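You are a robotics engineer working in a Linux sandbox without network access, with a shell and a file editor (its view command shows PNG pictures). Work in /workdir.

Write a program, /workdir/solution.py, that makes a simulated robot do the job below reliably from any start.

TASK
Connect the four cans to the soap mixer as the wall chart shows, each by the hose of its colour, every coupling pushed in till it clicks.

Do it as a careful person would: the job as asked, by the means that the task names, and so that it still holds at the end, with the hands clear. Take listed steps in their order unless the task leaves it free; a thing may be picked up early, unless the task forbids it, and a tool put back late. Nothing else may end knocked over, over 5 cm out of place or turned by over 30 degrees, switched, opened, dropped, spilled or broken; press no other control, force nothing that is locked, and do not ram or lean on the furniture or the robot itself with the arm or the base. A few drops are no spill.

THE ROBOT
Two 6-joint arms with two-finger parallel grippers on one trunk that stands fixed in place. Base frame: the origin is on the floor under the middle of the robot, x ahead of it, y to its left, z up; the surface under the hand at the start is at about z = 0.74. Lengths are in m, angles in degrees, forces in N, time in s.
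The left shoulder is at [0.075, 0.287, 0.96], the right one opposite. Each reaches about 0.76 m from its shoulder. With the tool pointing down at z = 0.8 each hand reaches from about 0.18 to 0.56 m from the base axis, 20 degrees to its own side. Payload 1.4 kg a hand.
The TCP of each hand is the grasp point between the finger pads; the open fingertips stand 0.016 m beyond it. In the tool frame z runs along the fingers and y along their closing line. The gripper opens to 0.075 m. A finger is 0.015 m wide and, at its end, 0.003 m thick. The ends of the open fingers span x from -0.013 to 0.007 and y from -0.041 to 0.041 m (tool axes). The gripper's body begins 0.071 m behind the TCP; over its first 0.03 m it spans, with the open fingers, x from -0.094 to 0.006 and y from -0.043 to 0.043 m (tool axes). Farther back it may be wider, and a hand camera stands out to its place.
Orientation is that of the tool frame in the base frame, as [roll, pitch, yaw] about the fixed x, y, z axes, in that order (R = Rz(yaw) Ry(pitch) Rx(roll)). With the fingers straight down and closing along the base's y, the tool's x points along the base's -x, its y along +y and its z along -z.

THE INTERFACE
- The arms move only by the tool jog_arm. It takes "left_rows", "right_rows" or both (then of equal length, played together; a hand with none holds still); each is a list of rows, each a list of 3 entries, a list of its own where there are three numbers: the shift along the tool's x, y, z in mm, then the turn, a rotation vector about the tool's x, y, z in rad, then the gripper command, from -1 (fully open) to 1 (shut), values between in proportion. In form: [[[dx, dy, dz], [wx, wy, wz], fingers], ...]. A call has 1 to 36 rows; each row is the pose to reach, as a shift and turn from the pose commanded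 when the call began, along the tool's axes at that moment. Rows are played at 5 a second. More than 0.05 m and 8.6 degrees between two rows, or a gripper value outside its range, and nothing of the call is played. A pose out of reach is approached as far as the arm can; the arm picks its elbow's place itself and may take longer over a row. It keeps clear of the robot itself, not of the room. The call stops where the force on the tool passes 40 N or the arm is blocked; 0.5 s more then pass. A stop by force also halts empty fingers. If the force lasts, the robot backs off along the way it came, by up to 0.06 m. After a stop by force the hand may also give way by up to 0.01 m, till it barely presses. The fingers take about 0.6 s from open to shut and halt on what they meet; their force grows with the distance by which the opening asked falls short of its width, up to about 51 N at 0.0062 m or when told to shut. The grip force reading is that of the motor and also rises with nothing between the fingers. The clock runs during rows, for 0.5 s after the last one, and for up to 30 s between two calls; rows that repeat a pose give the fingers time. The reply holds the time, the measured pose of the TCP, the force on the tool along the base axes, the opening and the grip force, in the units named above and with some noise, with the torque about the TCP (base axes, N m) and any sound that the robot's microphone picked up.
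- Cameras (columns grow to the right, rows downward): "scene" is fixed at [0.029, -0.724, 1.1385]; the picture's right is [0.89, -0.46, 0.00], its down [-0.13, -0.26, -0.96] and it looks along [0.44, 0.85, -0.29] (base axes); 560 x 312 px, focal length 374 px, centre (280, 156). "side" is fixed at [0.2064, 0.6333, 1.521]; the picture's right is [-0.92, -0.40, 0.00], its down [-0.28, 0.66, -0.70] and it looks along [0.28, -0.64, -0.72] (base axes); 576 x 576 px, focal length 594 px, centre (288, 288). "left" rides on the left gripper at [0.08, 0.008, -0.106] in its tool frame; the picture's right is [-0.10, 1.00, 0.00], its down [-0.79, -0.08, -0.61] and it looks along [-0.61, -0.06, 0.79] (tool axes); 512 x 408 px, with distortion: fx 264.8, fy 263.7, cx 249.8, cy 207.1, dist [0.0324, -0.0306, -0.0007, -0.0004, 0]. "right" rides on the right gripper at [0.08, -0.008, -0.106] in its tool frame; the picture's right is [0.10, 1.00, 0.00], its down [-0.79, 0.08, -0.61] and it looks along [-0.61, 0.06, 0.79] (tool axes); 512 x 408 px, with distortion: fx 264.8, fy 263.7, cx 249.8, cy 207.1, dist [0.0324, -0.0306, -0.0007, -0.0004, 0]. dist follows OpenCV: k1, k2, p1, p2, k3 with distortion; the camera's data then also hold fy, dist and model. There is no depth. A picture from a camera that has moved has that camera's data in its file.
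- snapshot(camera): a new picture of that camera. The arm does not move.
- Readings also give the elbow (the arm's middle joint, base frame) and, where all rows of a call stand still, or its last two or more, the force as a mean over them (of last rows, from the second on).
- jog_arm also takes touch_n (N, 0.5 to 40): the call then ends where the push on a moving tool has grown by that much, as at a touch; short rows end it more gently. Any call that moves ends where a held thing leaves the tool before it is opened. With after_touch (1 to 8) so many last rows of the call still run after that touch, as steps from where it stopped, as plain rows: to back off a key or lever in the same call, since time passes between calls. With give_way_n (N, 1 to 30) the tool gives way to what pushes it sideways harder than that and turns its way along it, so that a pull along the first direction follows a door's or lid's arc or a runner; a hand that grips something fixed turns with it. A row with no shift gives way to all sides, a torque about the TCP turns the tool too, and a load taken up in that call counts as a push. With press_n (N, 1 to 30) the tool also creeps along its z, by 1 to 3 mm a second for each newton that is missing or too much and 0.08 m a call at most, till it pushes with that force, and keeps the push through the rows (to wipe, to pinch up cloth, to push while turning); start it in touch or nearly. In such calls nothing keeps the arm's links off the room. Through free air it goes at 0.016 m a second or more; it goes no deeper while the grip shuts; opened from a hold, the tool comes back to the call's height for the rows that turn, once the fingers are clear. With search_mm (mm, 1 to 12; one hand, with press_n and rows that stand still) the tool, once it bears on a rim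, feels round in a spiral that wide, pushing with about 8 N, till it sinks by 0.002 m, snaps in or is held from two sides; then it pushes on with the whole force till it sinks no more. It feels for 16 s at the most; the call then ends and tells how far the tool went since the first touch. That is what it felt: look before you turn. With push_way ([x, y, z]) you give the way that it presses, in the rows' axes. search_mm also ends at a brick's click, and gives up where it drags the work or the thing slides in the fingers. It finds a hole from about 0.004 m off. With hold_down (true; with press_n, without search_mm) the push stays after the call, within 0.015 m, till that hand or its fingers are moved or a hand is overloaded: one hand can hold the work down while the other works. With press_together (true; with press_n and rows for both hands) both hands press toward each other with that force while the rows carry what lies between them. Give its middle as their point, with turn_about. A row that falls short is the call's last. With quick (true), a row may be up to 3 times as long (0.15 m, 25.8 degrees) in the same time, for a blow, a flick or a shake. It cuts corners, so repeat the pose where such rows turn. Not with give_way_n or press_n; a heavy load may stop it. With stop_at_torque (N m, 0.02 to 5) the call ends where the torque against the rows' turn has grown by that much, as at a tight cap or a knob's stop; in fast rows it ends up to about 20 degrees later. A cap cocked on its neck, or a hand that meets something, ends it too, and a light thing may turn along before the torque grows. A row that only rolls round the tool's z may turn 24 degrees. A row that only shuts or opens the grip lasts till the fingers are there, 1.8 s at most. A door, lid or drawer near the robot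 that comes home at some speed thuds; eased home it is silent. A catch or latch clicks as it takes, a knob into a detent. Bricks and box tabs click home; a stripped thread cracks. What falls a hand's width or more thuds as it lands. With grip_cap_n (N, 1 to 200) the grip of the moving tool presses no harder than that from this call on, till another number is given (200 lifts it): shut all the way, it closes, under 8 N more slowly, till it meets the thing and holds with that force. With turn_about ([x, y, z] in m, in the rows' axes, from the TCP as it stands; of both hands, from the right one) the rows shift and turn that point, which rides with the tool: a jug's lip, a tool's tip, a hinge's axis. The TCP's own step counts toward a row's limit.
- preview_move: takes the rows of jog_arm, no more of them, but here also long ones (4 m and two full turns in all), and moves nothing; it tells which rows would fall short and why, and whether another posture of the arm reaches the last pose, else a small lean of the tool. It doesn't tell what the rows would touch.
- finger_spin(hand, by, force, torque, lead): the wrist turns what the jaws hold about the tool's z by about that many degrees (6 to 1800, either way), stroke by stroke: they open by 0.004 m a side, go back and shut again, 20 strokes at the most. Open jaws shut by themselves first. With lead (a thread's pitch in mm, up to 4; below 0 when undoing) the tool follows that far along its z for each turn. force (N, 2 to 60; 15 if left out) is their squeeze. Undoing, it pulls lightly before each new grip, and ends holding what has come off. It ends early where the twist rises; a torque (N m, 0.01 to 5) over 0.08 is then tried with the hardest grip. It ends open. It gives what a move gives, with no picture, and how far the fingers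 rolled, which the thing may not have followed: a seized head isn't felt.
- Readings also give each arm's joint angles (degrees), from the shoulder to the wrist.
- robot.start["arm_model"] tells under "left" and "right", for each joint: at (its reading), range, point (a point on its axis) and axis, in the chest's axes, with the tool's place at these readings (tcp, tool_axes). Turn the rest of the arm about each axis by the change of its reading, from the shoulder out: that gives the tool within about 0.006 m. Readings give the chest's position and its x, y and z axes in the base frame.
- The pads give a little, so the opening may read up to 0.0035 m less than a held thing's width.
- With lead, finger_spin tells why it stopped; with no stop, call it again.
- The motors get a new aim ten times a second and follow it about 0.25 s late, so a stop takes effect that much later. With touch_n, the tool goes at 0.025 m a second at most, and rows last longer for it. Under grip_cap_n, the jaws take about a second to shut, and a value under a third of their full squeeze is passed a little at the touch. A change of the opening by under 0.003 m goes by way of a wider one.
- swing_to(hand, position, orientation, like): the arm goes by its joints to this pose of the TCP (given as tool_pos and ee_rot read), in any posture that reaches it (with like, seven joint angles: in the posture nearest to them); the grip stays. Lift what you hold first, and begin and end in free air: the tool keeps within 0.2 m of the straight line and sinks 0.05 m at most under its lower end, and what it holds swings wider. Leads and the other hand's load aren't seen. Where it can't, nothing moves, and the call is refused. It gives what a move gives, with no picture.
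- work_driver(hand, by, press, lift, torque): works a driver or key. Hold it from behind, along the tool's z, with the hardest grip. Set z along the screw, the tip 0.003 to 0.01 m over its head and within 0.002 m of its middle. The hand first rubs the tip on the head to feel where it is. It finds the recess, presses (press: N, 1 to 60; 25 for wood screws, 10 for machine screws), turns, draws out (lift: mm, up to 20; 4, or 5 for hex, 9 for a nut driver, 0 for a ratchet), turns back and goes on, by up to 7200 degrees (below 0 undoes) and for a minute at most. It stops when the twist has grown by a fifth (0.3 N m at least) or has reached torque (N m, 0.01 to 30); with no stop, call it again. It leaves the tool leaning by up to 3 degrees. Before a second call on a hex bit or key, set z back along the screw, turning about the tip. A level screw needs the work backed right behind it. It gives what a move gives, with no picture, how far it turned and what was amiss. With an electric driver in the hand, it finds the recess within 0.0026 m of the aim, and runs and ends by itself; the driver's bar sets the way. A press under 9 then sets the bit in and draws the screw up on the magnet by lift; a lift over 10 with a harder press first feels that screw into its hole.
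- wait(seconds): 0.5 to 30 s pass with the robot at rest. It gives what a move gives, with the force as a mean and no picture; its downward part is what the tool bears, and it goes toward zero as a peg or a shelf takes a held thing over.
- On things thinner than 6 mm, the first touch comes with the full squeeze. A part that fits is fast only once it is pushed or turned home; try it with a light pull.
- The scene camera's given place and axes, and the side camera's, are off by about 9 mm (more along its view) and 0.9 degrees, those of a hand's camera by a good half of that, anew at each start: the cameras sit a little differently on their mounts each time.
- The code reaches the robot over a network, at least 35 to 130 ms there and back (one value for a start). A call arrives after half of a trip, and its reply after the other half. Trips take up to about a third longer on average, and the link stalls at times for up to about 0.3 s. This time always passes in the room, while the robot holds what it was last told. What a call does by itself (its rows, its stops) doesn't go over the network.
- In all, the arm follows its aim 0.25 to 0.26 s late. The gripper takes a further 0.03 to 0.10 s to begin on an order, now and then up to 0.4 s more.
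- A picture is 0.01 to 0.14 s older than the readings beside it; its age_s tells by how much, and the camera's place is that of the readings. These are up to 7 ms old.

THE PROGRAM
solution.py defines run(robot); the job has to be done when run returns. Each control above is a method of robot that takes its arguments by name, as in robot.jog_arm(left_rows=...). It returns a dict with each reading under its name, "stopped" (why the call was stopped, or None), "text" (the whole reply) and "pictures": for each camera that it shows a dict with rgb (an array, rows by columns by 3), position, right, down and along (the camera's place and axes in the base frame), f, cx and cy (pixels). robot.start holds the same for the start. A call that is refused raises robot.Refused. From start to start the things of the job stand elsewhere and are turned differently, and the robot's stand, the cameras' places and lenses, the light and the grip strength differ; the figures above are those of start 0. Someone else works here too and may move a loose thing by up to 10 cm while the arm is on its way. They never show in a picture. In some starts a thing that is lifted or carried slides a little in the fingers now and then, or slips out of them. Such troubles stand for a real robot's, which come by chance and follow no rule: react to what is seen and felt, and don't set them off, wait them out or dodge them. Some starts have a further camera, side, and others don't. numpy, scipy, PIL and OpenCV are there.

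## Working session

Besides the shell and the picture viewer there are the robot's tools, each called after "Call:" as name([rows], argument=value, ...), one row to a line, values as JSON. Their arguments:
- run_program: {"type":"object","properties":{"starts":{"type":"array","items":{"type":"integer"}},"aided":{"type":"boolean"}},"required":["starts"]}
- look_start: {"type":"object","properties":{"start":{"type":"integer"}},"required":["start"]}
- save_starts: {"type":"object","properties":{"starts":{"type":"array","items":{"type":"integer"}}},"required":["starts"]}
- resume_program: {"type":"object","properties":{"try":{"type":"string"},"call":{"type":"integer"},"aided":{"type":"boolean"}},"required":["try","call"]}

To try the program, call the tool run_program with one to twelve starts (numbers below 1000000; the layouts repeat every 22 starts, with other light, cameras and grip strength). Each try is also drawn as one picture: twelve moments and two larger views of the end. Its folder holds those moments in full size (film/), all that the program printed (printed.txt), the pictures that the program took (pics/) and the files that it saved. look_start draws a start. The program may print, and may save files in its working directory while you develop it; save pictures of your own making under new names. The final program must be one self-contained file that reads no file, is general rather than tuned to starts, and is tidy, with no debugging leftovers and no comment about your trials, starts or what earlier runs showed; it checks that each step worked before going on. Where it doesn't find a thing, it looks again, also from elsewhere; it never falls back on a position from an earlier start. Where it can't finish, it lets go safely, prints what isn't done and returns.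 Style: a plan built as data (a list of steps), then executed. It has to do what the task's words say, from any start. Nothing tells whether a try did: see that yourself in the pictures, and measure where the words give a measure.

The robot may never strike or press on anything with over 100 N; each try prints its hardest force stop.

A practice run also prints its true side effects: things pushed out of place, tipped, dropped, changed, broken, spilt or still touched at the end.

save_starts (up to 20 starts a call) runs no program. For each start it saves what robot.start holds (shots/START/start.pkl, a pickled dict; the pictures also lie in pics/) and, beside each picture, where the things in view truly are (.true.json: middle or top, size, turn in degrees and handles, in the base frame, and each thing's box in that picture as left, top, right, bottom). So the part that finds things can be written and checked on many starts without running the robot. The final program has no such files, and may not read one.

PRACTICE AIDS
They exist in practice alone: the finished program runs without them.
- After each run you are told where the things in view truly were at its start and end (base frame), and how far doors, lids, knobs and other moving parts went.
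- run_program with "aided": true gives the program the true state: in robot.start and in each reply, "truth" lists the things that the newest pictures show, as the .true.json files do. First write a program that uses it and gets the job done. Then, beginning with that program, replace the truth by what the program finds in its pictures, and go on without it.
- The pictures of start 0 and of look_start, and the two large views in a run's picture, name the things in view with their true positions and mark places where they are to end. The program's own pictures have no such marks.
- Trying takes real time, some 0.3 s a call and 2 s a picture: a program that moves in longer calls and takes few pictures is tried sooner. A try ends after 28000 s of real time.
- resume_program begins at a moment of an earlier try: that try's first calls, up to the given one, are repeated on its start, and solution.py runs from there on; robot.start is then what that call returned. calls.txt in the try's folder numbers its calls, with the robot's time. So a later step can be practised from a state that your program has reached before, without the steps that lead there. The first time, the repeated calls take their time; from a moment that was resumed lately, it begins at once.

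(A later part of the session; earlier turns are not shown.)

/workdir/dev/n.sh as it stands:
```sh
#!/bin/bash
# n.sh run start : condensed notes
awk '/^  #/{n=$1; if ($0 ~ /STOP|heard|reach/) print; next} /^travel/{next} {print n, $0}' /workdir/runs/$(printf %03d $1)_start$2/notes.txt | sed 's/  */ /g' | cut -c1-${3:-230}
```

```bash
cd /workdir && cat src/30_arm.py src/40_room.py src/45_push.py src/60_run.py
```

```text
# ---------------------------------------------------------------- the arms

JOINT_PLAY = np.radians([0.15, 0.12, 0.12, 0.2, 0.2, 0.2])
JOINT_OFFSET = np.radians([0.6, 0.5, 0.6, 2.8, 2.8, 2.8])
JOINT_STIFFNESS = np.array([250, 250, 250, 22, 22, 22])  # N m per rad
JOINT_SAG = np.array([0, 0.022, 0, 0.093, 0, 0])  # rad per m of the hand's lever
ROWS_PER_CALL, ROW_SHIFT, ROW_TURN = 26, 0.03, 6 * DEG
PALM = np.array(list(itertools.product((0.007, -0.094), (-0.045, 0.045), (-0.056, -0.1))))


def finger_points(opening):
    """The corners of both fingers in the tool frame."""
    x, z, thickness = FINGER.T
    finger = np.vstack([np.column_stack([x, opening / 2 + outer * thickness, z]) for outer in (0, 1)])
    return finger, finger * [1, -1, 1]


def hand_balls(opening):
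    """The hand as balls (x, y, z, radius) in the tool frame, the fingers' corners first."""
    body = itertools.product((0.006, -0.044, -0.094), (-0.043, 0, 0.043), (-0.071, -0.1), [0])
    motor = [(-0.044, 0, z, 0.034) for z in (-0.11, -0.14, -0.17)]
    camera = [(0.087, 0.008, -0.115, 0.019), (0.087, -0.008, -0.115, 0.019), (0.04, 0, -0.12, 0.012)]
    return np.vstack([np.pad(np.vstack(finger_points(opening)), ((0, 0), (0, 1))), list(body), motor, camera])


class Arm:
    """One arm with its gripper and camera. Its poses are true ones: the readings plus the joints' errors."""

    def __init__(self, robot, readings, side):
        self.robot, self.readings, self.side = robot, readings, side
        self.sign = 1 if side == "left" else -1
        self.kinematics = Kinematics(robot.start, side)
        self.offsets, self.opening, self.held = np.zeros(6), FULL_OPENING, None
        camera, (position, axes) = View(robot.start["pictures"][side]), self.read_pose()
        self.mount = (camera.position - position) @ axes, axes.T @ camera.axes

    def call(self, tool, **arguments):
        reply = getattr(self.robot, tool)(**arguments)
        self.readings.update(reply)
        return reply

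    def read(self, name):
        return np.array(self.readings[f"{self.side}_{name}"], float)

    def read_pose(self):
        return self.read("tool_pos"), Rotation.from_euler("xyz", self.read("ee_rot"), degrees=True).as_matrix()

    def read_joints(self):
        """The joint readings, refined by the finer reading of the tool's pose."""
        joints, (position, axes) = np.radians(self.read("joint angles"))[Kinematics.JOINTS], self.read_pose()
        tcp, tool, points, ways = self.kinematics.chain(joints)
        jacobian = np.hstack([np.cross(ways, tcp - np.array(points)), 0.1 * np.array(ways)]).T
        miss = np.r_[position + self.kinematics.base_shift - tcp, 0.1 * rotvec(axes @ tool.T)]
        return joints + np.linalg.solve(jacobian.T @ jacobian + 1e-4 * np.eye(6), jacobian.T @ miss)

    def sag(self, joints):
        """How far the joints give under the hand's weight."""
        position, axes, points, ways = self.kinematics.chain(joints)
        return JOINT_SAG * (np.cross(ways, position + axes @ [-0.03, 0, -0.1] - np.array(points)) @ -UP)

    def joints(self):
        joints = self.read_joints() + self.offsets
        return joints + self.sag(joints + self.sag(joints))

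    def as_read(self, joints):
        return joints - self.sag(joints) - self.offsets

    def set_errors(self, offsets, tcp_error):
        """Sets the joints' offsets, and how far the TCP lies from its reading in the first posture."""
        model, self.offsets = self.kinematics, offsets
        model.base_shift = model.base_shift + model.tcp + tcp_error - model.forward(model.at + offsets)[0]

    def pose(self):
        return self.kinematics.forward(self.joints())

    def margin(self, joints):
        return min(self.kinematics.margin(joints), self.kinematics.margin(joints - self.offsets))

    def balls(self, joints, opening):
        """The hand, the wrist and the forearm as centres and radii."""
        position, axes, points, ways = self.kinematics.chain(joints)
        hand, wrist = hand_balls(opening), position + axes @ self.kinematics.wrist_in_tool
        links = [wrist + reach * self.sign * ways[4] for reach in (0.04, 0.075)] + list(np.linspace(*points[2:4], 5))
        return np.vstack([position + hand[:, :3] @ axes.T, links]), np.r_[hand[:, 3], [0.038] * len(links)]

    def follow(self, path, hold=1, asked=None, **options):
        """Moves through these joint angles, with the fingers at self.opening. Returns the last reply.

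        asked tells the joint angles last asked for, where a push keeps the arm away from them.
        """
        fingers = float(np.clip(1 - 2 * self.opening / FULL_OPENING, -1, 1))
        poses = [self.kinematics.forward(self.as_read(joints)) for joints in path + path[-1:] * hold]
        for first in range(0, len(poses), ROWS_PER_CALL):
            position, axes = self.kinematics.forward(self.read_joints() if asked is None else self.as_read(asked))
            rows = [[(1000 * (p - position) @ axes).tolist(), rotvec(axes.T @ r).tolist(), fingers]
                    for p, r in poses[first:first + ROWS_PER_CALL]]
            reply = self.call("jog_arm", **{f"{self.side}_rows": rows}, **options)
            if reply["stopped"]:
                break
        return reply

    def joints_for(self, pose):
        joints = self.kinematics.inverse(pose)
        if joints is None:
            raise Failed(f"a place is out of the {self.side} arm's reach")
        return joints

    def line(self, pose, step):
        """Joint angles along the straight line to that pose."""
        position, axes = self.pose()
        shift, turn = pose[0] - position, rotvec(pose[1] @ axes.T)
        count = 1 + int(max(np.linalg.norm(shift) / step, np.linalg.norm(turn) / ROW_TURN))
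        return [self.joints_for((position + shift * share, rot(turn * share) @ axes))
                for share in np.arange(1, count + 1) / count]

    def sweep(self, start, end):
        """Joint angles evenly between start and end, close enough for rows."""
        poses = [self.kinematics.forward(joints) for joints in np.linspace(start, end, 7)]
        count = max(max(np.linalg.norm(b[0] - a[0]) / ROW_SHIFT, np.linalg.norm(rotvec(a[1].T @ b[1])) / ROW_TURN)
                    for a, b in zip(poses, poses[1:]))
        return list(np.linspace(start, end, int(6 * count) + 2)[1:])

    def move(self, pose, step=0.02, **options):
        return self.follow(self.line(pose, step), **options)

    def shift(self, way, step=0.02, **options):
        position, axes = self.pose()
        return self.move((position + way, axes), step, **options)

    def settle(self, pose, tolerance, step=0.02, tries=3):
        """Moves to a pose in free air and makes up for what the soft joints fall short."""
        for _ in range(tries):
            if self.move(pose, step)["stopped"]:
                raise Failed(f"the {self.side} hand met something")
            if np.linalg.norm(self.pose()[0] - pose[0]) < tolerance:
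                return

    def lower(self, pose):
        """Goes slowly down to a pose just over the bench, and eases off where the bench comes sooner."""
        force = self.read("wrist_force")[2]
        self.move(pose, 0.005)
        if self.pose()[0][2] > pose[0][2] + 0.0015 and self.read("wrist_force")[2] < force + 5:
            self.move(pose)
        for _ in range(3):
            if self.read("wrist_force")[2] > force + 8:
                self.shift(0.0012 * UP)

    def grip(self, opening):
        self.opening = opening
        self.follow([self.joints()], hold=3)

    def check_grip(self):
        if self.read("gripper_width") < 0.012:
            raise Failed(f"the coupling is not between the {self.side} fingers")

    def place_camera(self, view, errors):
        position, axes = self.kinematics.forward(view.joints + errors)
        view.position, view.axes = position + axes @ self.mount[0], axes @ self.mount[1]

    def look(self):
        view = View(self.call("snapshot", camera=self.side)["pictures"][self.side])
        view.joints = self.joints() - self.offsets
        view.position, view.axes = self.mount
        for finger in finger_points(self.read("gripper_width")):
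            for part in (finger[finger[:, 2] > -0.025], finger[finger[:, 2] < -0.011]):
                cv2.fillConvexPoly(view.hidden, cv2.convexHull(np.int32(np.round(view.pixel(part)))), 1)
        cv2.fillConvexPoly(view.hidden, cv2.convexHull(np.int32(view.pixel(PALM))), 1)
        self.place_camera(view, self.offsets)
        return view

    def calibrate_mount(self, views):
        """Finds where the camera sits on the gripper from the open fingertips; tells whether that worked."""
        view, (position, axes) = views[-1], self.mount
        tips = FINGERTIP + np.outer([-1, 1], [0, self.read("gripper_width") / 2 + 0.0015, 0])
        brightness = np.max([v.rgb.max(2) for v in views], 0)

        def tip_pixels(change):
            view.position, view.axes = position + change[:3], rot(change[3:]) @ axes
            return view.pixel(tips)

        seen = [find_fingertip(brightness, guess) for guess in tip_pixels(np.zeros(6))]
        if any(tip is None for tip in seen):
            return False
        spread = np.repeat([0.004, 0.006], 3)
        scaled = solve(lambda values: (tip_pixels(values * spread) - seen).ravel() / 0.3, np.zeros(6))
        if scaled @ scaled > 28:
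            return False
        self.mount = position + (scaled * spread)[:3], rot((scaled * spread)[3:]) @ axes
        return True


def port_misses(view, rack, ports):
    """How far the ports seen (index: pixel) lie from where the rack has them, in standard deviations."""
    places = np.array([rack.port(index) for index in ports])
    deviation = 0.3 + 0.0005 * view.scale(places)
    return ((view.pixel(places) - list(ports.values())) / deviation[:, None]).ravel()


def calibrate(arms, rough_place, sightings):
    """Fits the rack's place and the arms' errors to sightings (arm, view, ports). Returns the rack."""
    spread = np.concatenate([[0.03, 0.03, 0.002, 5 * DEG]] + [JOINT_OFFSET, [0.004] * 3] * len(arms)
                            + [JOINT_PLAY] * len(sightings))

    def unpack(scaled):
        change, errors, plays = np.split(scaled * spread, [4, 4 + 9 * len(arms)])
        for arm, error in zip(arms, errors.reshape(-1, 9)):
            arm.set_errors(error[:6], error[6:])
        for (arm, view, _), play in zip(sightings, plays.reshape(-1, 6)):
            arm.place_camera(view, arm.offsets + play)
        return Rack(rough_place + change)

    def misses(scaled):
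        rack = unpack(scaled)
        return np.concatenate([port_misses(view, rack, ports) for _, view, ports in sightings])

    return unpack(solve(misses, np.zeros(len(spread))))



# ---------------------------------------------------------------- keeping clear

FAR = 9.0
# Boxes (lowest corner, highest corner) in the rack's frame.
FIXTURES = [
    ((0.0, -0.37, -FAR), (FAR, 0.37, 0.133)),  # the mixer
    ((0.0, 0.125, -FAR), (FAR, 0.37, 0.141)),  # the cans to its left
    ((0.0, -0.37, -FAR), (FAR, -0.125, 0.141)),  # the cans to its right
    ((0.02, -0.37, -FAR), (FAR, 0.37, 0.182)),  # their caps and handles
    ((-0.02, -0.385, -FAR), (FAR, 0.385, 0.02)),  # the tray
    ((WALL_X, -FAR, -FAR), (FAR, FAR, FAR)),  # the wall
    ((-FAR, 0.52, -FAR), (FAR, FAR, 0.12)),  # the workplace to the left
    ((-FAR, -FAR, -FAR), (FAR, -0.44, 0.03)),  # the workplace to the right, rising in steps
    ((-FAR, -FAR, -FAR), (FAR, -0.48, 0.07)),
    ((-0.05, -FAR, -FAR), (FAR, -0.6, 0.4)),
]
ROBOT_STAND = [((-FAR, -0.44, -FAR), (0.165, 0.44, 0.86)), ((-FAR, -0.36, -FAR), (0.11, 0.36, 0.98))]
FINGER_BALLS = 4 * len(FINGER)


def box_gaps(points, boxes):
    """Each point's distance from the nearest box, below zero inside one."""
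    low, high = np.array(boxes).transpose(1, 0, 2)
    beyond = np.maximum(low - points[:, None], points[:, None] - high)
    return (np.linalg.norm(np.maximum(beyond, 0), axis=2) + np.minimum(beyond.max(2), 0)).min(1)


class Room:
    """The rack, what is plugged into it, and the ways past them. One arm works while the other is parked."""

    def __init__(self, arms, rack):
        self.arms, self.rack = arms, rack
        self.plugged = {}
        self.parked = set()

    def clearance(self, arm, joints, opening):
        """The arm's least distance from anything hard, but for its fingers' from the bench."""
        centres, radii = arm.balls(joints, opening)
        local = self.rack.local(centres)
        couplings = [((-0.045, PORT_Y[k] - RADIUS, -FAR), (0, PORT_Y[k] + RADIUS, PORT_Z + RADIUS)) for k in self.plugged]
        gaps = np.minimum(box_gaps(local, FIXTURES + couplings), box_gaps(centres, ROBOT_STAND))
        return min((gaps - radii).min(), (local[:, 2] - radii)[FINGER_BALLS:].min())

    def reach(self, arm, pose, opening, gap, margin=5 * DEG):
        """The joint angles for a pose that keeps this gap, or None."""
        joints = arm.kinematics.inverse(pose)
        if joints is None or arm.margin(joints) < margin or self.clearance(arm, joints, opening) < gap:
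            return None
        return joints

    def route_gap(self, arm, corners):
        """The least clearance along a route, where passing low over the hoses counts as a small one."""
        path = np.vstack([np.linspace(a, b, 10)[1:] for a, b in zip(corners, corners[1:])])
        heights = [arm.kinematics.forward(joints)[0][2] for joints in [corners[0], *path]]
        dip = min(heights[0], heights[-1], BENCH_Z + 0.1) - min(heights)
        return min([self.clearance(arm, joints, arm.opening) for joints in path] + [0.035 - dip])

    def travel(self, arm, goal):
        """Moves an arm to these joint angles, by a detour if need be."""
        start = arm.joints()

        def drawn_back(joints):
            pose = arm.kinematics.forward(joints)
            ways = (up * UP - back * self.rack.inward for up, back in ((0.05, 0.05), (0.1, 0.0), (0.0, 0.08), (0.17, 0.05)))
            found = (self.reach(arm, shifted(pose, way), arm.opening, 0.0, DEG) for way in ways)
            return [[]] + [[corner] for corner in found if corner is not None]

        wanted = min(0.02, *(self.clearance(arm, joints, arm.opening) - 0.002 for joints in (start, goal)))
        routes = []
        for first, last in itertools.product(drawn_back(start), drawn_back(goal)):
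            corners = [start, *first, *last, goal]
            routes.append((self.route_gap(arm, corners), corners))
            if routes[-1][0] >= wanted:
                break
        gap, corners = max(routes, key=lambda route: route[0])
        note("travel", arm.side, len(corners), "gap %.3f of %.3f" % (gap, wanted), np.round(goal / DEG))  # dev
        if gap < min(wanted, 0.0):
            raise Failed(f"the {arm.side} arm finds no free way")
        self.parked.discard(arm)
        if arm.follow([joints for a, b in zip(corners, corners[1:]) for joints in arm.sweep(a, b)])["stopped"]:
            raise Failed(f"the {arm.side} arm was stopped on its way")

    def park(self, arm):
        if arm not in self.parked:
            arm.opening = FULL_OPENING
            pose = np.array([0.27, 0.47 * arm.sign, 1.03]), tool_axes(0.0, 25 * DEG)
            self.travel(arm, arm.kinematics.inverse(pose))
            self.parked.add(arm)

    def go(self, arm, goal):
        for other in self.arms:
            if other is not arm:
                self.park(other)
        self.travel(arm, goal)

    def viewpoint(self, arm, target, distance, heading, tilt, gap=0.025):
        """Joint angles from which the hand's camera sees target, as nearly as asked as may be, or None."""
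        sight = np.array([-np.sin(19 * DEG), 0, np.cos(19 * DEG)])
        changes = itertools.product(np.arange(-120, 121, 15) * DEG, np.arange(-20, 41, 10) * DEG,
                                    np.arange(-30, 31, 15) * DEG, (-0.15, 0, 0.15, 0.3))
        for turn, lean, roll, farther in sorted(changes, key=lambda change: np.abs(change) @ [0.5, 1.5, 1.5, 2]):
            axes = tool_axes(heading + turn, tilt + lean, roll)
            position = target - axes @ (distance * (1 + farther) * sight + arm.mount[0])
            joints = self.reach(arm, (position, axes), FULL_OPENING, gap) if position[2] > BENCH_Z + 0.09 else None
            if joints is not None:
                return joints
        return None

    def look_at(self, arms, target, distance, heading, tilt, gap=0.025):
        """A view of target by the first of these arms that can take one, or None."""
        for arm in arms:
            joints = self.viewpoint(arm, target, distance, heading, tilt, gap)
            if joints is not None:
                arm.opening = FULL_OPENING
                self.go(arm, joints)
                return arm.look()
        return None


# ---------------------------------------------------------------- feeling for a port

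SWEEP = 0.012
SWEEP_HEIGHTS = np.r_[np.arange(3.2, -7, -0.8), np.arange(9, 0, -0.8)] / 1000
# Each push (N) with how much deeper it aims.
PUSHES = ((5, 0.003), (10, 0.003), (14, 0.003), (17, 0.002), (20, 0.002), (23, 0.001), (26, 0.001))


class Probe:
    """Leads a held coupling's nipple over the rack's face and into a port. Places are in the rack's frame.

    The soft joints are asked to go beyond their place by just so much that the nipple pushes straight ahead.
    """

    def __init__(self, arm, rack):
        self.arm, self.rack = arm, rack
        self.axes, self.asked = arm.pose()[1], arm.joints()
        self.clicked = False

    def place(self):
        return self.rack.local(self.arm.held.carried_to(self.arm.pose()).along(NIPPLE_END))

    def lead(self, place, push, rows=2):
        """Takes the nipple to that place, pushing inward with that force (N); returns where it got to."""
        arm, tip = self.arm, self.rack.point(*place)
        joints = arm.joints_for(pose_with_tip(arm.held, self.axes, tip))
        _, _, points, ways = arm.kinematics.chain(joints)
        joints = joints + np.cross(ways, tip - np.array(points)) @ (push * self.rack.inward) / JOINT_STIFFNESS
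        rows = max(rows, len(arm.sweep(self.asked, joints)))
        reply = arm.follow(list(np.linspace(self.asked, joints, rows + 1)[1:]), hold=0, asked=self.asked)
        self.asked = arm.joints() if reply["stopped"] else joints
        self.clicked |= "snap" in str(reply.get("heard"))
        probed(self, place, push)  # dev
        arm.check_grip()
        return self.place()

    def creep(self, push, limit):
        """Follows a light push or pull till the nipple is held up or has passed that depth; returns its place."""
        aim = self.place()
        for _ in range(8):
            place = self.lead(aim, push, 3)
            if abs(place[0] - aim[0]) < 0.0015 or (place[0] - limit) * push > 0:
                break
            aim[0] = place[0]
        return place

    def catches(self, mouth):
        """Yields the places where the nipple sinks in: at once, or as it sweeps over the port, ever lower."""
        face, last = self.creep(6, 0.007), None
        if face[0] > 0.005:
            yield face
        for number, height in enumerate(SWEEP_HEIGHTS):
            place = self.lead((face[0], mouth[1] + SWEEP * (-1) ** number, mouth[2] + height), 3, 6)
            if last is not None and abs(place[1] - last[1]) < 0.75 * SWEEP:
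                yield (place + last) / 2
                place = None
            last = place

    def push_home(self, hole):
        """Pushes ever harder till the coupling clicks or proves to stand beside the hole, then eases off."""
        depth = hole[0]
        for push, deeper in PUSHES:
            depth = self.lead((depth + deeper, *hole[1:]), push)[0]
            if self.clicked or push > 12 and depth < 0.008:
                break
        self.lead((depth - 0.003, *hole[1:]), 0, 4)

    def plug(self, mouth):
        """Plugs the coupling in; tells whether it clicked. One that did not is drawn out again, if it comes."""
        for hole in itertools.islice(self.catches(mouth), 3):
            self.push_home(hole)
            if self.clicked:
                return True
        self.creep(-5, -0.008)
        return False

# ---------------------------------------------------------------- the plan

ROUNDS = 3
# A step is (what it does, action, arguments).
PREPARATION = [("find the cans and the mixer", Job.find_rack, ()),
               ("read the wall chart", Job.read_chart, ()),
               ("look at the hoses", Job.order_hoses, ())]
INSPECTION = [("look whether all couplings are in place", Job.inspect, ())]
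ENDING = [("take the hands away", Job.clear_hands, ())]


def hose_steps(job):
    """A step for each coupling that is not yet plugged in."""
    steps = []
    for colour in job.order:
        can = next(port for port, can_colour in job.can_colours.items() if can_colour == colour)
        side = np.sign(PORT_Y[can])
        for name, port, end in (("its can", can, side), ("the mixer", job.chart[colour], -side)):
            if port not in job.room.plugged:
                steps.append((f"plug the {colour} hose into {name}", Job.connect, (colour, port, end)))
    return steps


def execute(job, plan):
    """Carries out the steps; returns why each one that failed did so."""
    failures = {}
    for what, action, arguments in plan:
        note("STEP", what)  # dev
        try:
            action(job, *arguments)
        except (Failed, job.robot.Refused) as failure:
            note("FAILED", failure)  # dev
            failures[what] = failure
    return failures


def connect_all(job):
    """Plugs in what is open and inspects it, round after round; returns what stays undone, and why."""
    failures = {}
    for _ in range(ROUNDS):
        failures = execute(job, hose_steps(job) + INSPECTION)
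        failures = {**{what: "it is not seen in its port" for what, _, _ in hose_steps(job)}, **failures}
        if not failures:
            break
    return failures


def run(robot):
    job = Job(robot)
    for step in PREPARATION:
        failures = execute(job, [step])
        if failures:
            failures["connect the hoses"] = "the preparation failed"
            break
    else:
        failures = connect_all(job)
    for what, why in {**failures, **execute(job, ENDING)}.items():
        print(f"Not done: {what} ({why}).")
```

```bash
cd /workdir && cat src/20_vision.py src/22_couplings.py src/24_chart.py; cat build.py dev/lib.py
```

```text
# ---------------------------------------------------------------- pictures

class View:
    """A picture with its camera's place and lens."""

    def __init__(self, picture):
        self.rgb = np.ascontiguousarray(picture["rgb"], np.float32)
        self.position = np.array(picture["position"], float)
        self.axes = Rotation.from_matrix(np.array([picture[k] for k in ("right", "down", "along")]).T).as_matrix()
        self.focal = np.array([picture["f"], picture.get("fy", picture["f"])], float)
        self.middle = np.array([picture["cx"], picture["cy"]], float)
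        self.dist = np.array(picture.get("dist", np.zeros(5)), float)
        self.hidden = np.zeros(self.rgb.shape[:2], np.uint8)
        self.smooth = cv2.GaussianBlur(self.rgb, (0, 0), 0.7)
        hue, saturation, value = cv2.split(cv2.cvtColor(self.smooth, cv2.COLOR_RGB2HSV))
        self.masks = {colour: (abs(wrap((hue - h) * DEG)) < spread * DEG) & (saturation > least) & (value > 35)
                      for colour, (h, spread, least) in COLOURS.items()}
        grey = self.rgb.min(2)
        self.metal = np.clip(4 * (grey / (cv2.medianBlur(np.uint8(grey), 31) + 5.0) - 1.1), 0, 1) * (saturation < 0.35)

    def other_hoses(self, colour):
        others = np.any([mask for name, mask in self.masks.items() if name != colour], 0)
        return cv2.dilate(np.uint8(others), np.ones((3, 3)))

    def distort(self, flat):
        x, y = flat[..., 0], flat[..., 1]
        k1, k2, p1, p2, k3 = self.dist
        r2 = np.minimum(x * x + y * y, 2.0)
        gain = 1 + r2 * (k1 + r2 * (k2 + r2 * k3)) + np.clip(2 * (p1 * y + p2 * x), -0.1, 0.1)
        return np.stack([x * gain + p2 * r2, y * gain + p1 * r2], -1)

    def pixel(self, points):
        seen = (np.asarray(points) - self.position) @ self.axes
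        return self.distort(seen[..., :2] / np.maximum(seen[..., 2:], 0.01)) * self.focal + self.middle

    def on_plane(self, pixels, point, normal):
        """Where the rays through these pixels meet a plane."""
        flat = goal = (np.asarray(pixels, float) - self.middle) / self.focal
        for _ in range(4):
            flat = flat + goal - self.distort(flat)
        rays = flat @ self.axes[:, :2].T + self.axes[:, 2]
        return self.position + rays * (((point - self.position) @ normal) / (rays @ normal))[..., None]

    def scale(self, point):
        """Pixels per metre at that point."""
        return self.focal[0] / np.maximum((point - self.position) @ self.axes[:, 2], 0.01)

    def at(self, image, pixels, outside=0.0):
        pixels = np.asarray(pixels, np.float32)
        return cv2.remap(np.asarray(image, np.float32), pixels[..., 0], pixels[..., 1], cv2.INTER_LINEAR,
                         borderValue=outside)

    def sample(self, image, points, outside=0.0):
        return self.at(image, self.pixel(points), outside)

    def shows(self, points):
        """Which of these points are in the picture and not behind the camera's own gripper."""
        return self.sample(self.hidden, np.reshape(points, (1, -1, 3)), 1.0)[0] < 0.5


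def best_match(scores):
    """The highest score and its (column, row), between the pixels."""
    row, column = np.unravel_index(scores.argmax(), scores.shape)
    place = np.array([column, row], float)
    for k, line in enumerate((scores[row, max(column - 1, 0):column + 2], scores[max(row - 1, 0):row + 2, column])):
        if len(line) == 3:
            place[k] += 0.5 * (line[2] - line[0]) / (2 * line[1] - line[0] - line[2] + 1e-9)
    return scores[row, column], place


def guess_rack(views):
    """Roughly the rack's place and each can's colour, by a vote of the coloured caps and labels in all views."""
    step = 0.01
    x, y = np.meshgrid(np.arange(-0.3, 1.2, step), np.arange(-1.1, 1.1, step))
    votes = {}
    for colour, (depth, height) in itertools.product(COLOURS, ((0.0, 0.11), (0.042, 0.16))):
        points = np.dstack([x, y, np.full_like(x, BENCH_Z + height)])
        seen = [v.sample(cv2.morphologyEx(np.uint8(v.masks[colour]), cv2.MORPH_OPEN, np.ones((3, 3))), points)
                for v in views]
        votes[colour, depth] = sum(np.minimum(cv2.GaussianBlur(s, (0, 0), 2.0), 0.6) ** 0.7 for s in seen)
    within_reach = (np.hypot(x, y) > 0.3) & (np.hypot(x, y) < 0.8)
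    best = (-1.0, None, None)
    for heading in np.arange(-90, 91, 3) * DEG:
        support = {}
        for port, ((colour, depth), vote) in itertools.product(CAN_PORTS, votes.items()):
            shift = rot([0, 0, heading]) @ [depth, PORT_Y[port] + depth / 2, 0] / step
            moved = cv2.warpAffine(vote, np.array([[1, 0, -shift[0]], [0, 1, -shift[1]]]), x.shape[::-1])
            support[port, colour] = support.get((port, colour), 0) + moved
        support = {key: np.sqrt(vote) for key, vote in support.items()}
        facing = within_reach & (x * np.cos(heading) + y * np.sin(heading) > 0.3)
        for order in itertools.permutations(COLOURS):
            total = sum(support[key] for key in zip(CAN_PORTS, order)) * facing
            k = total.argmax()
            if total.flat[k] > best[0]:
                best = (total.flat[k], [x.flat[k], y.flat[k], BENCH_Z, heading], dict(zip(CAN_PORTS, order)))
    return best[1:]


def find_port(view, rack, index, reach, colour=None):
    """The pixel of a free port's middle within reach of where it is expected, or None."""
    step, half, port = 0.0007, 22, rack.port(index)
    span = np.arange(-half - int(reach / step), half + int(reach / step) + 1) * step
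    points = rack.point(0.0, PORT_Y[index] + span[None, :], PORT_Z + span[:, None])
    if not view.shows(points[::half, ::half]).any() or unit(port - view.position) @ rack.inward < 0.35:
        return None
    pixels = view.pixel(points)
    face, tint = view.at(view.rgb, pixels).min(2), view.at(view.masks[colour], pixels) if colour else None
    matches = []
    for size in np.exp(np.arange(-int(reach / 0.022), int(reach / 0.022) + 1) * 0.06):
        radius = np.hypot(*np.mgrid[-half:half + 1, -half:half + 1]) * step / size
        pattern = np.select([radius < 0.0042, radius < 0.0075, radius < 0.013], [0.2, 0.9, 0.2 if colour else 0.7], 1.0)
        pattern = cv2.GaussianBlur(np.float32(pattern), (0, 0), 0.9 / view.scale(port) / step)
        scores = cv2.matchTemplate(face, pattern, cv2.TM_CCOEFF_NORMED)
        if colour:
            band = np.float32(abs(radius - 0.0103) < 0.0015)
            scores *= cv2.matchTemplate(tint, band / band.sum(), cv2.TM_CCORR) > 0.2
        matches.append(best_match(scores))
    score, place = max(matches, key=lambda match: match[0])
    aside, above = span[half] + place * step
    if score < 0.8 or max(abs(aside), abs(above)) > reach - 2 * step:
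        return None
    return view.pixel(rack.point(0.0, PORT_Y[index] + aside, PORT_Z + above))


def find_fingertip(brightness, guess):
    """The pixel at the end of a dark finger before a bright background, or None."""
    zoom, left, top = 8, int(guess[0]) - 35, int(guess[1]) - 35
    patch = cv2.resize(brightness[top:top + 80, left:left + 70], None, fx=zoom, fy=zoom)
    dark = np.uint8(patch < (np.percentile(patch, 3) + np.percentile(patch, 75)) / 2)
    count, labels, stats, _ = cv2.connectedComponentsWithStats(dark)
    if count < 2:
        return None
    rows, columns = np.nonzero(labels == 1 + stats[1:, cv2.CC_STAT_AREA].argmax())
    end = columns[rows < rows.min() + 1.5 * zoom]
    if rows.min() == 0 or rows.max() < len(patch) - 1 or not 2.5 * zoom < np.ptp(end) < 10 * zoom:
        return None
    return np.array([left + (end.mean() + 0.5) / zoom - 0.5, top + rows.min() / zoom - 0.5])


def outline_in(view, coupling, part):
    """The outline of a part of a coupling as pixels and as the points on it that they show."""
    points = coupling.surface(part)
    pixels = view.pixel(points)
    corners = cv2.convexHull(np.float32(pixels), returnPoints=False)[:, 0]
    return pixels[corners], points[corners]


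def match_coupling(view, colour, point):
    """The level coupling near that point that fits the picture best, after its score (1 at best)."""
    scale, middle = view.scale(point), np.round(view.pixel(point))
    half, reach = int(0.05 * scale), int(0.014 * scale) + 1
    span = np.arange(-half - reach, half + reach + 1)
    pixels = middle + np.dstack(np.meshgrid(span, span))
    own = view.at(view.masks[colour], pixels)
    covered = view.at(view.hidden | view.other_hoses(colour), pixels, 1.0)
    evidence, metal = np.maximum(own, 0.4 * covered), view.at(view.metal, pixels)
    brush = cv2.getStructuringElement(cv2.MORPH_ELLIPSE, (2 * int(0.004 * scale) + 3,) * 2)
    matches = []
    for heading in np.arange(0, 360, 10) * DEG:
        parts = np.zeros((4, 2 * half + 1, 2 * half + 1), np.float32)
        for canvas, part in zip(parts, (BODY, TAPER, HOSE_END, NIPPLE)):
            corners = outline_in(view, Coupling(point, level(heading)), part)[0] - middle + half
            cv2.fillConvexPoly(canvas, np.int32(corners * 16), 1.0, shift=4)
        inside, solid = parts[:3].max(0), parts[:2].max(0)
        around, nipple = cv2.dilate(parts[[0, 1, 3]].max(0), brush) * (1 - inside), parts[3] * (1 - solid)
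        scores = cv2.matchTemplate(evidence, inside / inside.sum() - 1.5 * around / around.sum(), cv2.TM_CCORR)
        scores += 0.3 * cv2.matchTemplate(metal, nipple / max(nipple.sum(), parts[3].sum() / 2), cv2.TM_CCORR)
        matches.append((*best_match(scores), heading))
    score, place, heading = max(matches, key=lambda match: match[0])
    return score / 1.3, Coupling(view.on_plane(view.pixel(point) + place - reach, point, UP), level(heading))


def find_couplings(view, colour, possible):
    """The couplings of that colour near the bench, at places that are possible, the likeliest first."""
    mask = np.uint8(view.masks[colour])
    bridged = cv2.morphologyEx(mask, cv2.MORPH_CLOSE, np.ones((13, 13))) & view.other_hoses(colour)
    thickness = cv2.distanceTransform(cv2.morphologyEx(mask | bridged, cv2.MORPH_CLOSE, np.ones((3, 3))), cv2.DIST_L2, 5)
    rows, columns = np.nonzero((thickness > 2) & (thickness >= cv2.dilate(thickness, np.ones((7, 7)))))
    points = view.on_plane(np.column_stack([columns, rows]), (BENCH_Z + RADIUS) * UP, UP)
    radii = thickness[rows, columns] / view.scale(points)
    tried, found = [], []
    for k in np.argsort(abs(radii - RADIUS)):
        if 0.0052 < radii[k] < 0.016 and possible(points[k]) and len(tried) < 8:
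            if all(np.linalg.norm(points[k] - point) > 0.015 for point in tried):
                tried.append(points[k])
                found.append(match_coupling(view, colour, points[k]))
    couplings = []
    for score, coupling in sorted(found, key=lambda match: -match[0]):
        if score > 0.5 and all(np.linalg.norm(coupling.centre - other.centre) > 0.03 for other in couplings):
            couplings.append(coupling)
    return couplings


def visible_outline(view, coupling):
    """Points spread over the visible outline of a coupling's coloured part, and their normals in the picture."""
    outlines = [outline_in(view, coupling, part) for part in (BODY, TAPER, HOSE_END)]
    points, normals = [], []
    for k, (pixels, corners) in enumerate(outlines[:2]):
        others = [np.float32(other) for j, (other, _) in enumerate(outlines) if j != k]
        sides = np.roll(pixels, -1, 0) - pixels
        lengths = np.linalg.norm(sides, axis=1)
        ends = np.cumsum(lengths)
        for run in np.arange(0, ends[-1], 0.0015 * view.scale(coupling.centre)):
            n = np.searchsorted(ends, run)
            share = 1 - (ends[n] - run) / lengths[n]
            if all(cv2.pointPolygonTest(other, tuple(pixels[n] + share * sides[n]), True) < -1 for other in others):
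                points.append(corners[n] + share * (corners[(n + 1) % len(corners)] - corners[n]))
                normals.append([sides[n, 1], -sides[n, 0]] / lengths[n])
    return np.array(points), np.array(normals)


def tint_of(colour):
    """The direction in which that colour departs from grey."""
    pure = cv2.cvtColor(np.float32([[[COLOURS[colour][0], 1, 1]]]), cv2.COLOR_HSV2RGB)[0, 0]
    return unit(pure - pure.mean())


def edge_strengths(view, colour, pixels, normals):
    """From 0 to 1, how clearly a thing of that colour ends at these pixels, looking along the normals."""
    within, inside, outside = (np.log(view.at(view.smooth, pixels + side * normals) + 20) for side in (-2.5, -1, 1))
    strength = np.maximum((inside - outside) @ tint_of(colour) + 0.2 * np.linalg.norm(inside - outside, axis=-1), 0)
    strength *= np.clip(within @ tint_of(colour) / 0.2, 0, 1) * (1 - view.at(view.hidden, pixels, 1.0))
    return strength / (strength + 0.15)


def sharpen_edges(view, pixels, normals):
    """Moves edge pixels along their normals to where the colour changes fastest."""
    offsets = np.arange(-1.5, 2.1, 0.25)
    colours = view.at(view.smooth, pixels[:, None] + offsets[:, None] * normals[:, None])
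    change = np.linalg.norm(colours[:, 4:] - colours[:, :-4], axis=2) ** 8.0 + 1e-9
    return pixels + (change @ offsets[2:-2] / change.sum(1) - EDGE_BLOOM)[:, None] * normals


def align_coupling(view, colour, coupling, reach):
    """The shift across the view, within reach, that lays a coupling's outline best on the picture's edges."""
    points, normals = visible_outline(view, coupling)
    span = np.arange(-12, 13) / 12 * reach * view.scale(coupling.centre)
    shifts = np.dstack(np.meshgrid(span, span)).reshape(-1, 1, 2)
    best = shifts[edge_strengths(view, colour, view.pixel(points) + shifts, normals).mean(1).argmax(), 0]
    return view.on_plane(view.pixel(coupling.centre) + best, coupling.centre,
                         coupling.centre - view.position) - coupling.centre


def fit_coupling(view, colour, guess, spread, reach, up=UP):
    """Fits a coupling's outline to a view. Returns the coupling and the share of its outline that is borne out.

    spread tells how far it may differ from the guess: along, across, up, in heading and in pitch.
    """
    frame, spread = guess.frame(up), np.array(spread)

    def unpack(scaled):
        values = scaled * spread
        return guess.moved(frame @ values[:3]).turned(values[4], values[3], up)

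    def misses(scaled):
        moved = unpack(scaled)
        return ((view.pixel(moved.centre + local @ moved.frame().T) - edges) * normals).sum(1)

    scaled = np.r_[align_coupling(view, colour, guess, reach) @ frame, 0, 0] / spread
    for width in (4, 3, 3, 2, 2, 2):
        coupling = unpack(scaled)
        points, normals = visible_outline(view, coupling)
        local, offsets = (points - coupling.centre) @ coupling.frame(), np.linspace(-width, width, 33)
        lines = view.pixel(points)[:, None] + offsets[:, None] * normals[:, None]
        strengths = edge_strengths(view, colour, lines, normals[:, None])
        best, strength = strengths.argmax(1), strengths.max(1)
        edges = sharpen_edges(view, lines[np.arange(len(lines)), best], normals)
        clear = (abs(offsets[best]) < width) & (strength > 0.2)
        scaled = solve(lambda values: 2 * strength * clear * misses(values), scaled, 2, 0.35 * width)
    return unpack(scaled), np.mean(clear & (abs(misses(scaled)) < 1))



def fit_held(view, colour, held, pose):
    """How a coupling sits in the fingers, seen from behind before a plain face, or None where it is far askew.

    Its rear shows as a dark disc, and its front as a pale crescent over that, which tells the pitch.
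    """
    frame = pose[1] @ held.frame(-UP)

    def rim(centre, radius, half_angle):
        angles = np.linspace(-half_angle, half_angle, 40) * DEG
        pixels = view.pixel(centre + radius * np.dstack([np.sin(angles), np.cos(angles)]) @ frame[:, 1:].T)
        spokes = pixels - view.pixel(centre)
        return pixels, spokes / np.linalg.norm(spokes, axis=2, keepdims=True)

    def disc_score(centre):
        return edge_strengths(view, colour, *rim(centre, 0.0086, 180)).mean()

    def front_contrast(axis):
        pixels, normals = rim(rear + (0.013 - REAR) * axis, 0.0093, 40)
        return np.linalg.norm((view.at(view.rgb, pixels + normals / 2) - view.at(view.rgb, pixels - normals / 2)).mean(1))

    shifts = np.array(list(itertools.product([0], np.arange(-1.2, 1.3, 0.4), np.arange(-8, 8.1, 0.2)))) / 1000
    rear = max(held.carried_to(pose).along(REAR) + shifts @ frame.T, key=disc_score)
    sight = unit(rear - view.position) @ frame
    axes = [frame @ [np.cos(pitch), 0, np.sin(pitch)] for pitch in np.arctan2(sight[2], sight[0]) + np.arange(5, 42, 0.5) * DEG]
    contrasts = [front_contrast(axis) for axis in axes]
    peaks = [k for k in range(1, len(axes) - 1) if contrasts[k] > max(contrasts[k - 1], contrasts[k + 1], 8)]
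    note("      disc %.2f" % disc_score(rear), [(5 + k / 2, round(contrasts[k])) for k in peaks])  # dev
    if disc_score(rear) < 0.34:
        return None
    axis = axes[peaks[-1]] if peaks else frame[:, 0]
    return Coupling(rear - REAR * axis, axis).seen_from(pose)


def follow_hose(view, colour, coupling):
    """Pieces of the hose behind a coupling, each as a coupling that would lie in its place."""
    rows, columns = np.nonzero(view.masks[colour])
    points = view.on_plane(np.column_stack([columns, rows]), (BENCH_Z + RADIUS) * UP, UP)
    piece, pieces = Coupling(coupling.along(-0.03), level(heading_of(coupling.axis))), []
    for _ in range(14):
        near = points[np.linalg.norm((points - piece.along(-0.015))[:, :2], axis=1) < 0.011]
        if len(near) < 8:
            piece = Coupling(piece.along(-0.015), piece.axis)
        else:
            piece = Coupling(near.mean(0), level(heading_of(piece.along(0.01) - near.mean(0))))
            pieces.append(piece)
    return pieces

def upright(rack, x, y, z, width, height, step):
    """The points of an upright picture round (x, y, z) in the rack's frame, as seen from the front."""
    aside, above = (np.arange(size / 2, -size / 2, -step) for size in (width, height))
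    return rack.point(x, y + aside[None, :], z + above[:, None])


def port_letters(views, rack):
    """The letter over each of the mixer's ports as a grey picture, from the nearest view that shows it."""
    letters = {}
    for port in MIXER_PORTS:
        points = upright(rack, 0.0, PORT_Y[port], 0.0855, 0.016, 0.028, 0.0008)
        around = upright(rack, 0.0, PORT_Y[port], 0.0855, 0.035, 0.045, 0.004)
        for view in sorted(views, key=lambda v: v.scale(rack.port(port))):
            if view.shows(around).all() and unit(rack.port(port) - view.position) @ rack.inward > 0.55:
                letters[port] = view.sample(view.smooth, points).mean(2)
    return letters


def chart_scores(view, rack, letters):
    """How much the letter that each colour's arrow points at looks like each port's letter."""
    wall = upright(rack, WALL_X, 0.0, 0.26, 0.6, 0.3, 0.001)
    grey, scores = view.sample(view.rgb, wall).mean(2), {}
    for colour in COLOURS:
        mask = cv2.morphologyEx(np.uint8(view.sample(view.masks[colour], wall) > 0.5), cv2.MORPH_CLOSE, np.ones((1, 151)))
        count, labels, stats, _ = cv2.connectedComponentsWithStats(mask)
        for label in (k for k in range(1, count) if stats[k, cv2.CC_STAT_WIDTH] > 250):
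            rows, columns = np.nonzero(labels == label)
            tip, row = columns.max(), int(rows[columns > columns.max() - 10].mean())
            box = cv2.getRectSubPix(grey, (50, 44), (tip + 39.0, row))
            for port, letter in letters.items():
                sizes = (cv2.resize(letter, None, fx=size, fy=size) for size in (0.94, 1.0, 1.06))
                scores[colour, port] = max(cv2.matchTemplate(box, one, cv2.TM_CCOEFF_NORMED).max() for one in sizes)
    return scores


def chart_ports(views, rack):
    """The mixer's port for each colour as the wall chart shows, or None where the views leave a doubt."""
    letters = port_letters(views, rack)
    readings = [chart_scores(view, rack, letters) for view in views]
    scores = np.array([[max(reading.get((colour, port), 0) for reading in readings) for port in MIXER_PORTS]
                       for colour in COLOURS])
    note("chart", np.int32(scores * 100).tolist())  # dev
    second, best = sorted(itertools.permutations(range(4)), key=lambda order: scores[range(4), order].sum())[-2:]
    if scores[range(4), best].min() < 0.7 or scores[range(4), best].sum() < scores[range(4), second].sum() + 0.04:
        return None
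    return {colour: MIXER_PORTS[k] for colour, k in zip(COLOURS, best)}

import glob,sys,re
text='\n'.join(open(f).read().strip('\n')+'\n\n' for f in sorted(glob.glob('/workdir/src/[0-8]*.py'))).rstrip('\n')+'\n'
if 'final' in sys.argv: text=''.join(l for l in text.splitlines(True) if not l.rstrip().endswith('# dev'))
else: text+=open('/workdir/dev/lib.py').read()
compile(text,'solution.py','exec'); open('/workdir/solution.py','w').write(text); print(len(text.splitlines()),'lines')


import pickle, time, traceback, copy
_LOG=[]; _R=[None]
def note(*a): _LOG.append(' '.join(str(x) for x in a))
np.set_printoptions(precision=3,suppress=True,linewidth=200)
OFF={'soap base can':.315,'water can':.185,'soap mixer':0,'colour can':-.185,'scent can':-.315}
def things(o):
    t=o.get('truth') or []; return t['things'] if isinstance(t,dict) else t
def true_rack(T):
    for t in T:
        if t['name'] in OFF:
            h=np.radians(t['yaw']+90); n=level(h); l=np.cross(UP,n)
            c=np.array(t['centre'])-OFF[t['name']]*l-0.0425*n; return Rack([c[0],c[1],.74,h])
def true_all(T,colour):
    H=[t for t in T if t['name']==colour+' hose']; out=[]
    for t in T:
        if t['name']==colour+' coupling':
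            c=np.array(t['centre']); p=t['tilt']-90; d=level(np.radians(t['yaw']+90))
            out.append((Coupling(c,d),p))
    return out
def true_near(colour,p,way=None):
    C=true_all(things(_R[0].now),colour)
    if not C: return None,0
    t,pitch=min(C,key=lambda c:np.linalg.norm(c[0].centre-p))
    if way is not None and t.axis@way<0: t.axis=-t.axis
    return t,pitch
def check(what,c,colour,*more):
    t,p=true_near(colour,c.centre,c.axis)
    _R[0].extra.append((what,len(_R[0].log)-1,colour,c.centre,c.axis,_R[0].cam,' '.join(map(str,more))))
    note('    ',what,*(['err',np.round((c.centre-t.centre)@t.frame()*1000,1),'dh %.1f'%(wrap(heading_of(c.axis)-heading_of(t.axis))/DEG)] if t else []),'pitch %.1f/%d'%(np.arcsin(c.axis[2])/DEG,p),*more)
def probed(P,aim,push):
    T=things(_R[0].now); p=P.place(); k=int(np.argmin(abs(np.array(PORT_Y)-p[1]))); o=np.array([0,PORT_Y[k],PORT_Z]); more=[]
    C=[t for t in T if t['name'].endswith('coupling')]; rack=_R[0].rack=getattr(_R[0],'__dict__').get('rack') or true_rack(T) or true_rack(things(_R[0].start))
    if C and rack:
        t=min(C,key=lambda t:np.linalg.norm(t['centre']-rack.port(k))); pt=t['tilt']-90
        more=['true',np.round((rack.local(np.array(t['centre']))+NIPPLE_END*np.array([1,0,pt*DEG])-o)*1000),pt]
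    note('     P',push,'aim',np.round((aim-o)*1000,1),'at',np.round((p-o)*1000,1),*more,'CLICK' if P.clicked else '')
class Rec:
    def __init__(s, robot):
        s.r=robot; s.log=[('start',{},robot.start)]; s.start=robot.start; s.Refused=robot.Refused; s.now=dict(robot.start); s.extra=[]; s.cam=None; _R[0]=s
    def __getattr__(s,n):
        f=getattr(s.r,n)
        def g(**kw):
            if len(s.log)>LIMIT: raise RuntimeError('call limit')
            out=f(**kw); s.log.append((n,kw,out)); s.now.update(out)
            h='left' if 'left_rows' in kw else 'right'
            if n=='jog_arm':
                rows=kw[h+'_rows']
                note('  #%d'%(len(s.log)-1),h[0],len(rows),np.round(rows[-1][0],1),{k:v for k,v in kw.items() if 'rows' not in k and k!='push_way'} or '','t',out.get('t'),out[h+'_tool_pos'],'F',out[h+'_wrist_force'],'w',out[h+'_gripper_width'],('STOP '+out['stopped'].split(';')[0]) if out.get('stopped') else '',{k:v for k,v in out.items() if k not in s.start and k not in('stopped','text','taken','truth') and 'allow' not in k and 'stopped' not in k and 'mean' not in k} or '')
            else: note('  #%d'%(len(s.log)-1),n,*[v for k,v in kw.items() if 'rows' not in k])
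            return out
        return g
    def dump(s):
        pickle.dump(s.log,open('log.pkl','wb')); pickle.dump(s.extra,open('extra.pkl','wb')); open('notes.txt','w').write('\n'.join(_LOG)+'\n')
_look=Arm.look
def _look2(self):
    v=_look(self)
    if _R[0]: _R[0].cam=(v.position,v.axes); _R[0].extra.append(('cam',len(_R[0].log)-1,v.position,v.axes,np.packbits(v.hidden)))
    return v
Arm.look=_look2
LIMIT=1500
_run=run
def run(robot):
    r=Rec(robot)
    try: _run(r)
    except Exception: note(traceback.format_exc()); print(traceback.format_exc()[-500:])
    finally:
        r.dump(); print('calls',len(r.log),'snaps',sum('snap' in str(o.get('heard')) for _,_,o in r.log),'troubles',sum(l.startswith('TROUBLE') for l in _LOG),'pops',sum('pop' in str(o.get('heard')) for _,_,o in r.log),'lays',sum(l.startswith('LAY') for l in _LOG),'cpu %.0f'%time.process_time())
```

```bash
cd /workdir/dev && cat g.sh r.sh show.py; ./r.sh 014 7 215 262 | head -120
```

```text
#!/bin/bash
# g.sh run starts... : events only
r=$1; shift
for s in "$@"; do echo "== $s"; /workdir/dev/n.sh $r $s 170 | grep -E "TROUBLE|STOP|pop|FAILED|DRAW|Traceback|thud" | sed -E 's/\{.heard.: (.*)\}/\1/; s/ t [0-9.]+//' | head -${N:-12}; done
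#!/bin/bash
# r.sh run start from to [all]
awk -v a=$3 -v b=$4 -v all=$5 '/^  #/{n=substr($1,2)+0; if (n>=a && n<=b && (all || $0 ~ /STOP|heard|reach/)) print; next} /^travel/{if(!all) next} n>=a && n<=b {print n, $0}' /workdir/runs/$(printf %03d $1)_start$2/notes.txt | sed -E "s/  */ /g; s/\[ /[/g; s/ \]/]/g; s/'stops so far[^}]*//; s/stopped in row.*limit at//; s/ t [0-9.]+//" | cut -c1-170
# show.py run start  ids... [-c crop] [-n cols] [-p plain]
from t_find import *
def load_run(run,s):
    d=f'/workdir/runs/{run:03d}_start{s}/'; return pickle.load(open(d+'log.pkl','rb')),pickle.load(open(d+'extra.pkl','rb'))
def view_of(L,X,i):
    v=View(next(iter(L[i][2]['pictures'].values())))
    for e in X:
        if e[0]=='cam' and e[1]==i: v.position,v.axes=e[2],e[3]; v.hidden=np.unpackbits(e[4]).reshape(v.hidden.shape)
    return v
def bright(im,g=.65): return np.uint8(255*(im/255.)**g)
if __name__=='__main__':
    A=sys.argv[1:]; cr='-c' in A; plain='-p' in A; n=next((int(a[2:]) for a in A if a.startswith('-n')),6 if cr else 3); A=[a for a in A if a[0]!='-']
    run=int(A[0]); ims=[]
    for a in A[1:]:
        if a.endswith(':'): s=int(a[:-1]); L,X=load_run(run,s); continue
        ids=[int(a)] if '-' not in a else [i for i in range(int(a.split('-')[0]),min(len(L),int(a.split('-')[1])+1)) if L[i][0]=='snapshot']
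        for i in ids:
            v=view_of(L,X,i); cs=[Coupling(e[3],e[4]) for e in X if e[0] not in('cam','kept') and e[1]==i]
            if cr:
                if not cs: continue
                v.rgb=np.float32(bright(v.rgb)); im=crop(v,cs[0],[] if plain else cs,k=3,h=45)
            else: im=draw(v,[] if plain else cs); im=im[::-1,::-1].copy() if L[i][1]['camera'] in('left','right') else im
            ims.append(label(im,f'{s}:{i}'))
    save('a.png',grid(ims,n))awk: fatal: cannot open file `/workdir/runs/012_start7/notes.txt' for reading: No such file or directory
```

```bash
cd /workdir/dev && ./r.sh 14 7 205 262 | head -60; echo; ./r.sh 14 9 270 330 | head -60; grep -n "STEP" ../runs/014_start7/notes.txt | head -20
```

```text
256 FAILED no loose green coupling was found
256 STEP plug the yellow hose into its can
261 located err [-1.2 2. 1.2] dh 1.0 pitch -4.5/0 q 0.97
261 GRASP yellow left tilt 45 way 1 roll 0 [-0.11 0.344 0.012] 83

270 P 3 aim [2.2 11.8 0.2] at [1.9 5.9 0.4] true [-0. 3. 0.] 1 
271 P 3 aim [2.2 -12.2 -0.6] at [1.8 -3.4 0.4] true [-0. -2. 0.] 1 
272 P 3 aim [2.2 11.8 -1.4] at [2.5 3.7 -0.2] true [1. 0. 0.] 1 
273 P 5 aim [5.2 0.2 0.1] at [4.9 -0.3 0.2] true [2. 0. 0.] 1 
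274 P 10 aim [7.9 0.2 0.1] at [9.1 -0.3 1.7] true [6. 0. 1.] 1 
275 P 14 aim [12.1 0.2 0.1] at [12.9 1.1 1.8] true [9. 0. 0.] 0 
 #276 r 2 [-11.5 -0.9 3.9] [0.4697, -0.3221, 0.8148] F [-15.4, 0.4, -0.5] w 0.0162 {'heard': 'snap'}
276 P 17 aim [14.9 0.2 0.1] at [16.3 -0.5 2.] true [12. 0. 0.] 0 CLICK
277 P 0 aim [13.3 0.2 0.1] at [13.3 0.6 -0.3] true [12. 0. 0.] 1 CLICK
279 STEP plug the green hose into the mixer
323 FAILED no loose green coupling was found
323 STEP plug the red hose into its can
329 located err [-6.4 -2.9 5.] dh -1.4 pitch 0.6/0 q 0.98
329 GRASP red left tilt 45 way 1 roll 0 [-0.254 -0.292 0.016] -89
1:STEP find the cans and the mixer
61:STEP read the wall chart
63:STEP look at the hoses
73:STEP plug the blue hose into its can
160:STEP plug the blue hose into the mixer
228:STEP plug the green hose into its can
319:STEP plug the green hose into the mixer
430:STEP plug the yellow hose into its can
490:STEP plug the yellow hose into the mixer
547:STEP plug the red hose into its can
609:STEP plug the red hose into the mixer
667:STEP look whether all couplings are in place
687:STEP plug the green hose into the mixer
781:STEP look whether all couplings are in place
802:STEP take the hands away
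```

```bash
cd /workdir/dev && sed -n 319,430p ../runs/014_start7/notes.txt | grep -E "snapshot|located" | tr '\n' ' ' ; echo; python3 show.py 14 -n3 7: 199-206 9: 280-286
```

```text
  #186 snapshot right   #188 snapshot right   #192 snapshot left   #194 snapshot left   #198 snapshot right   #200 snapshot right   #202 snapshot right   #204 snapshot right   #208 snapshot left   #212 snapshot right   #216 snapshot left   #220 snapshot right   #222 snapshot right   #224 snapshot right   #227 snapshot left   #231 snapshot right   #235 snapshot left   #239 snapshot right   #241 snapshot right   #243 snapshot right   #246 snapshot left   #248 snapshot left   #252 snapshot right   #254 snapshot right   #256 snapshot right 
```

View /workdir/dev/view/a.png

```text
The path /workdir/dev/view/a.png does not exist. Please provide a valid path.
```

```bash
cd /workdir/dev && python3 show.py 14 -n3 7: 186 188 192 9: 280-287; ls /workdir/view | head
```

```text
a.png
b.png
c.png
```

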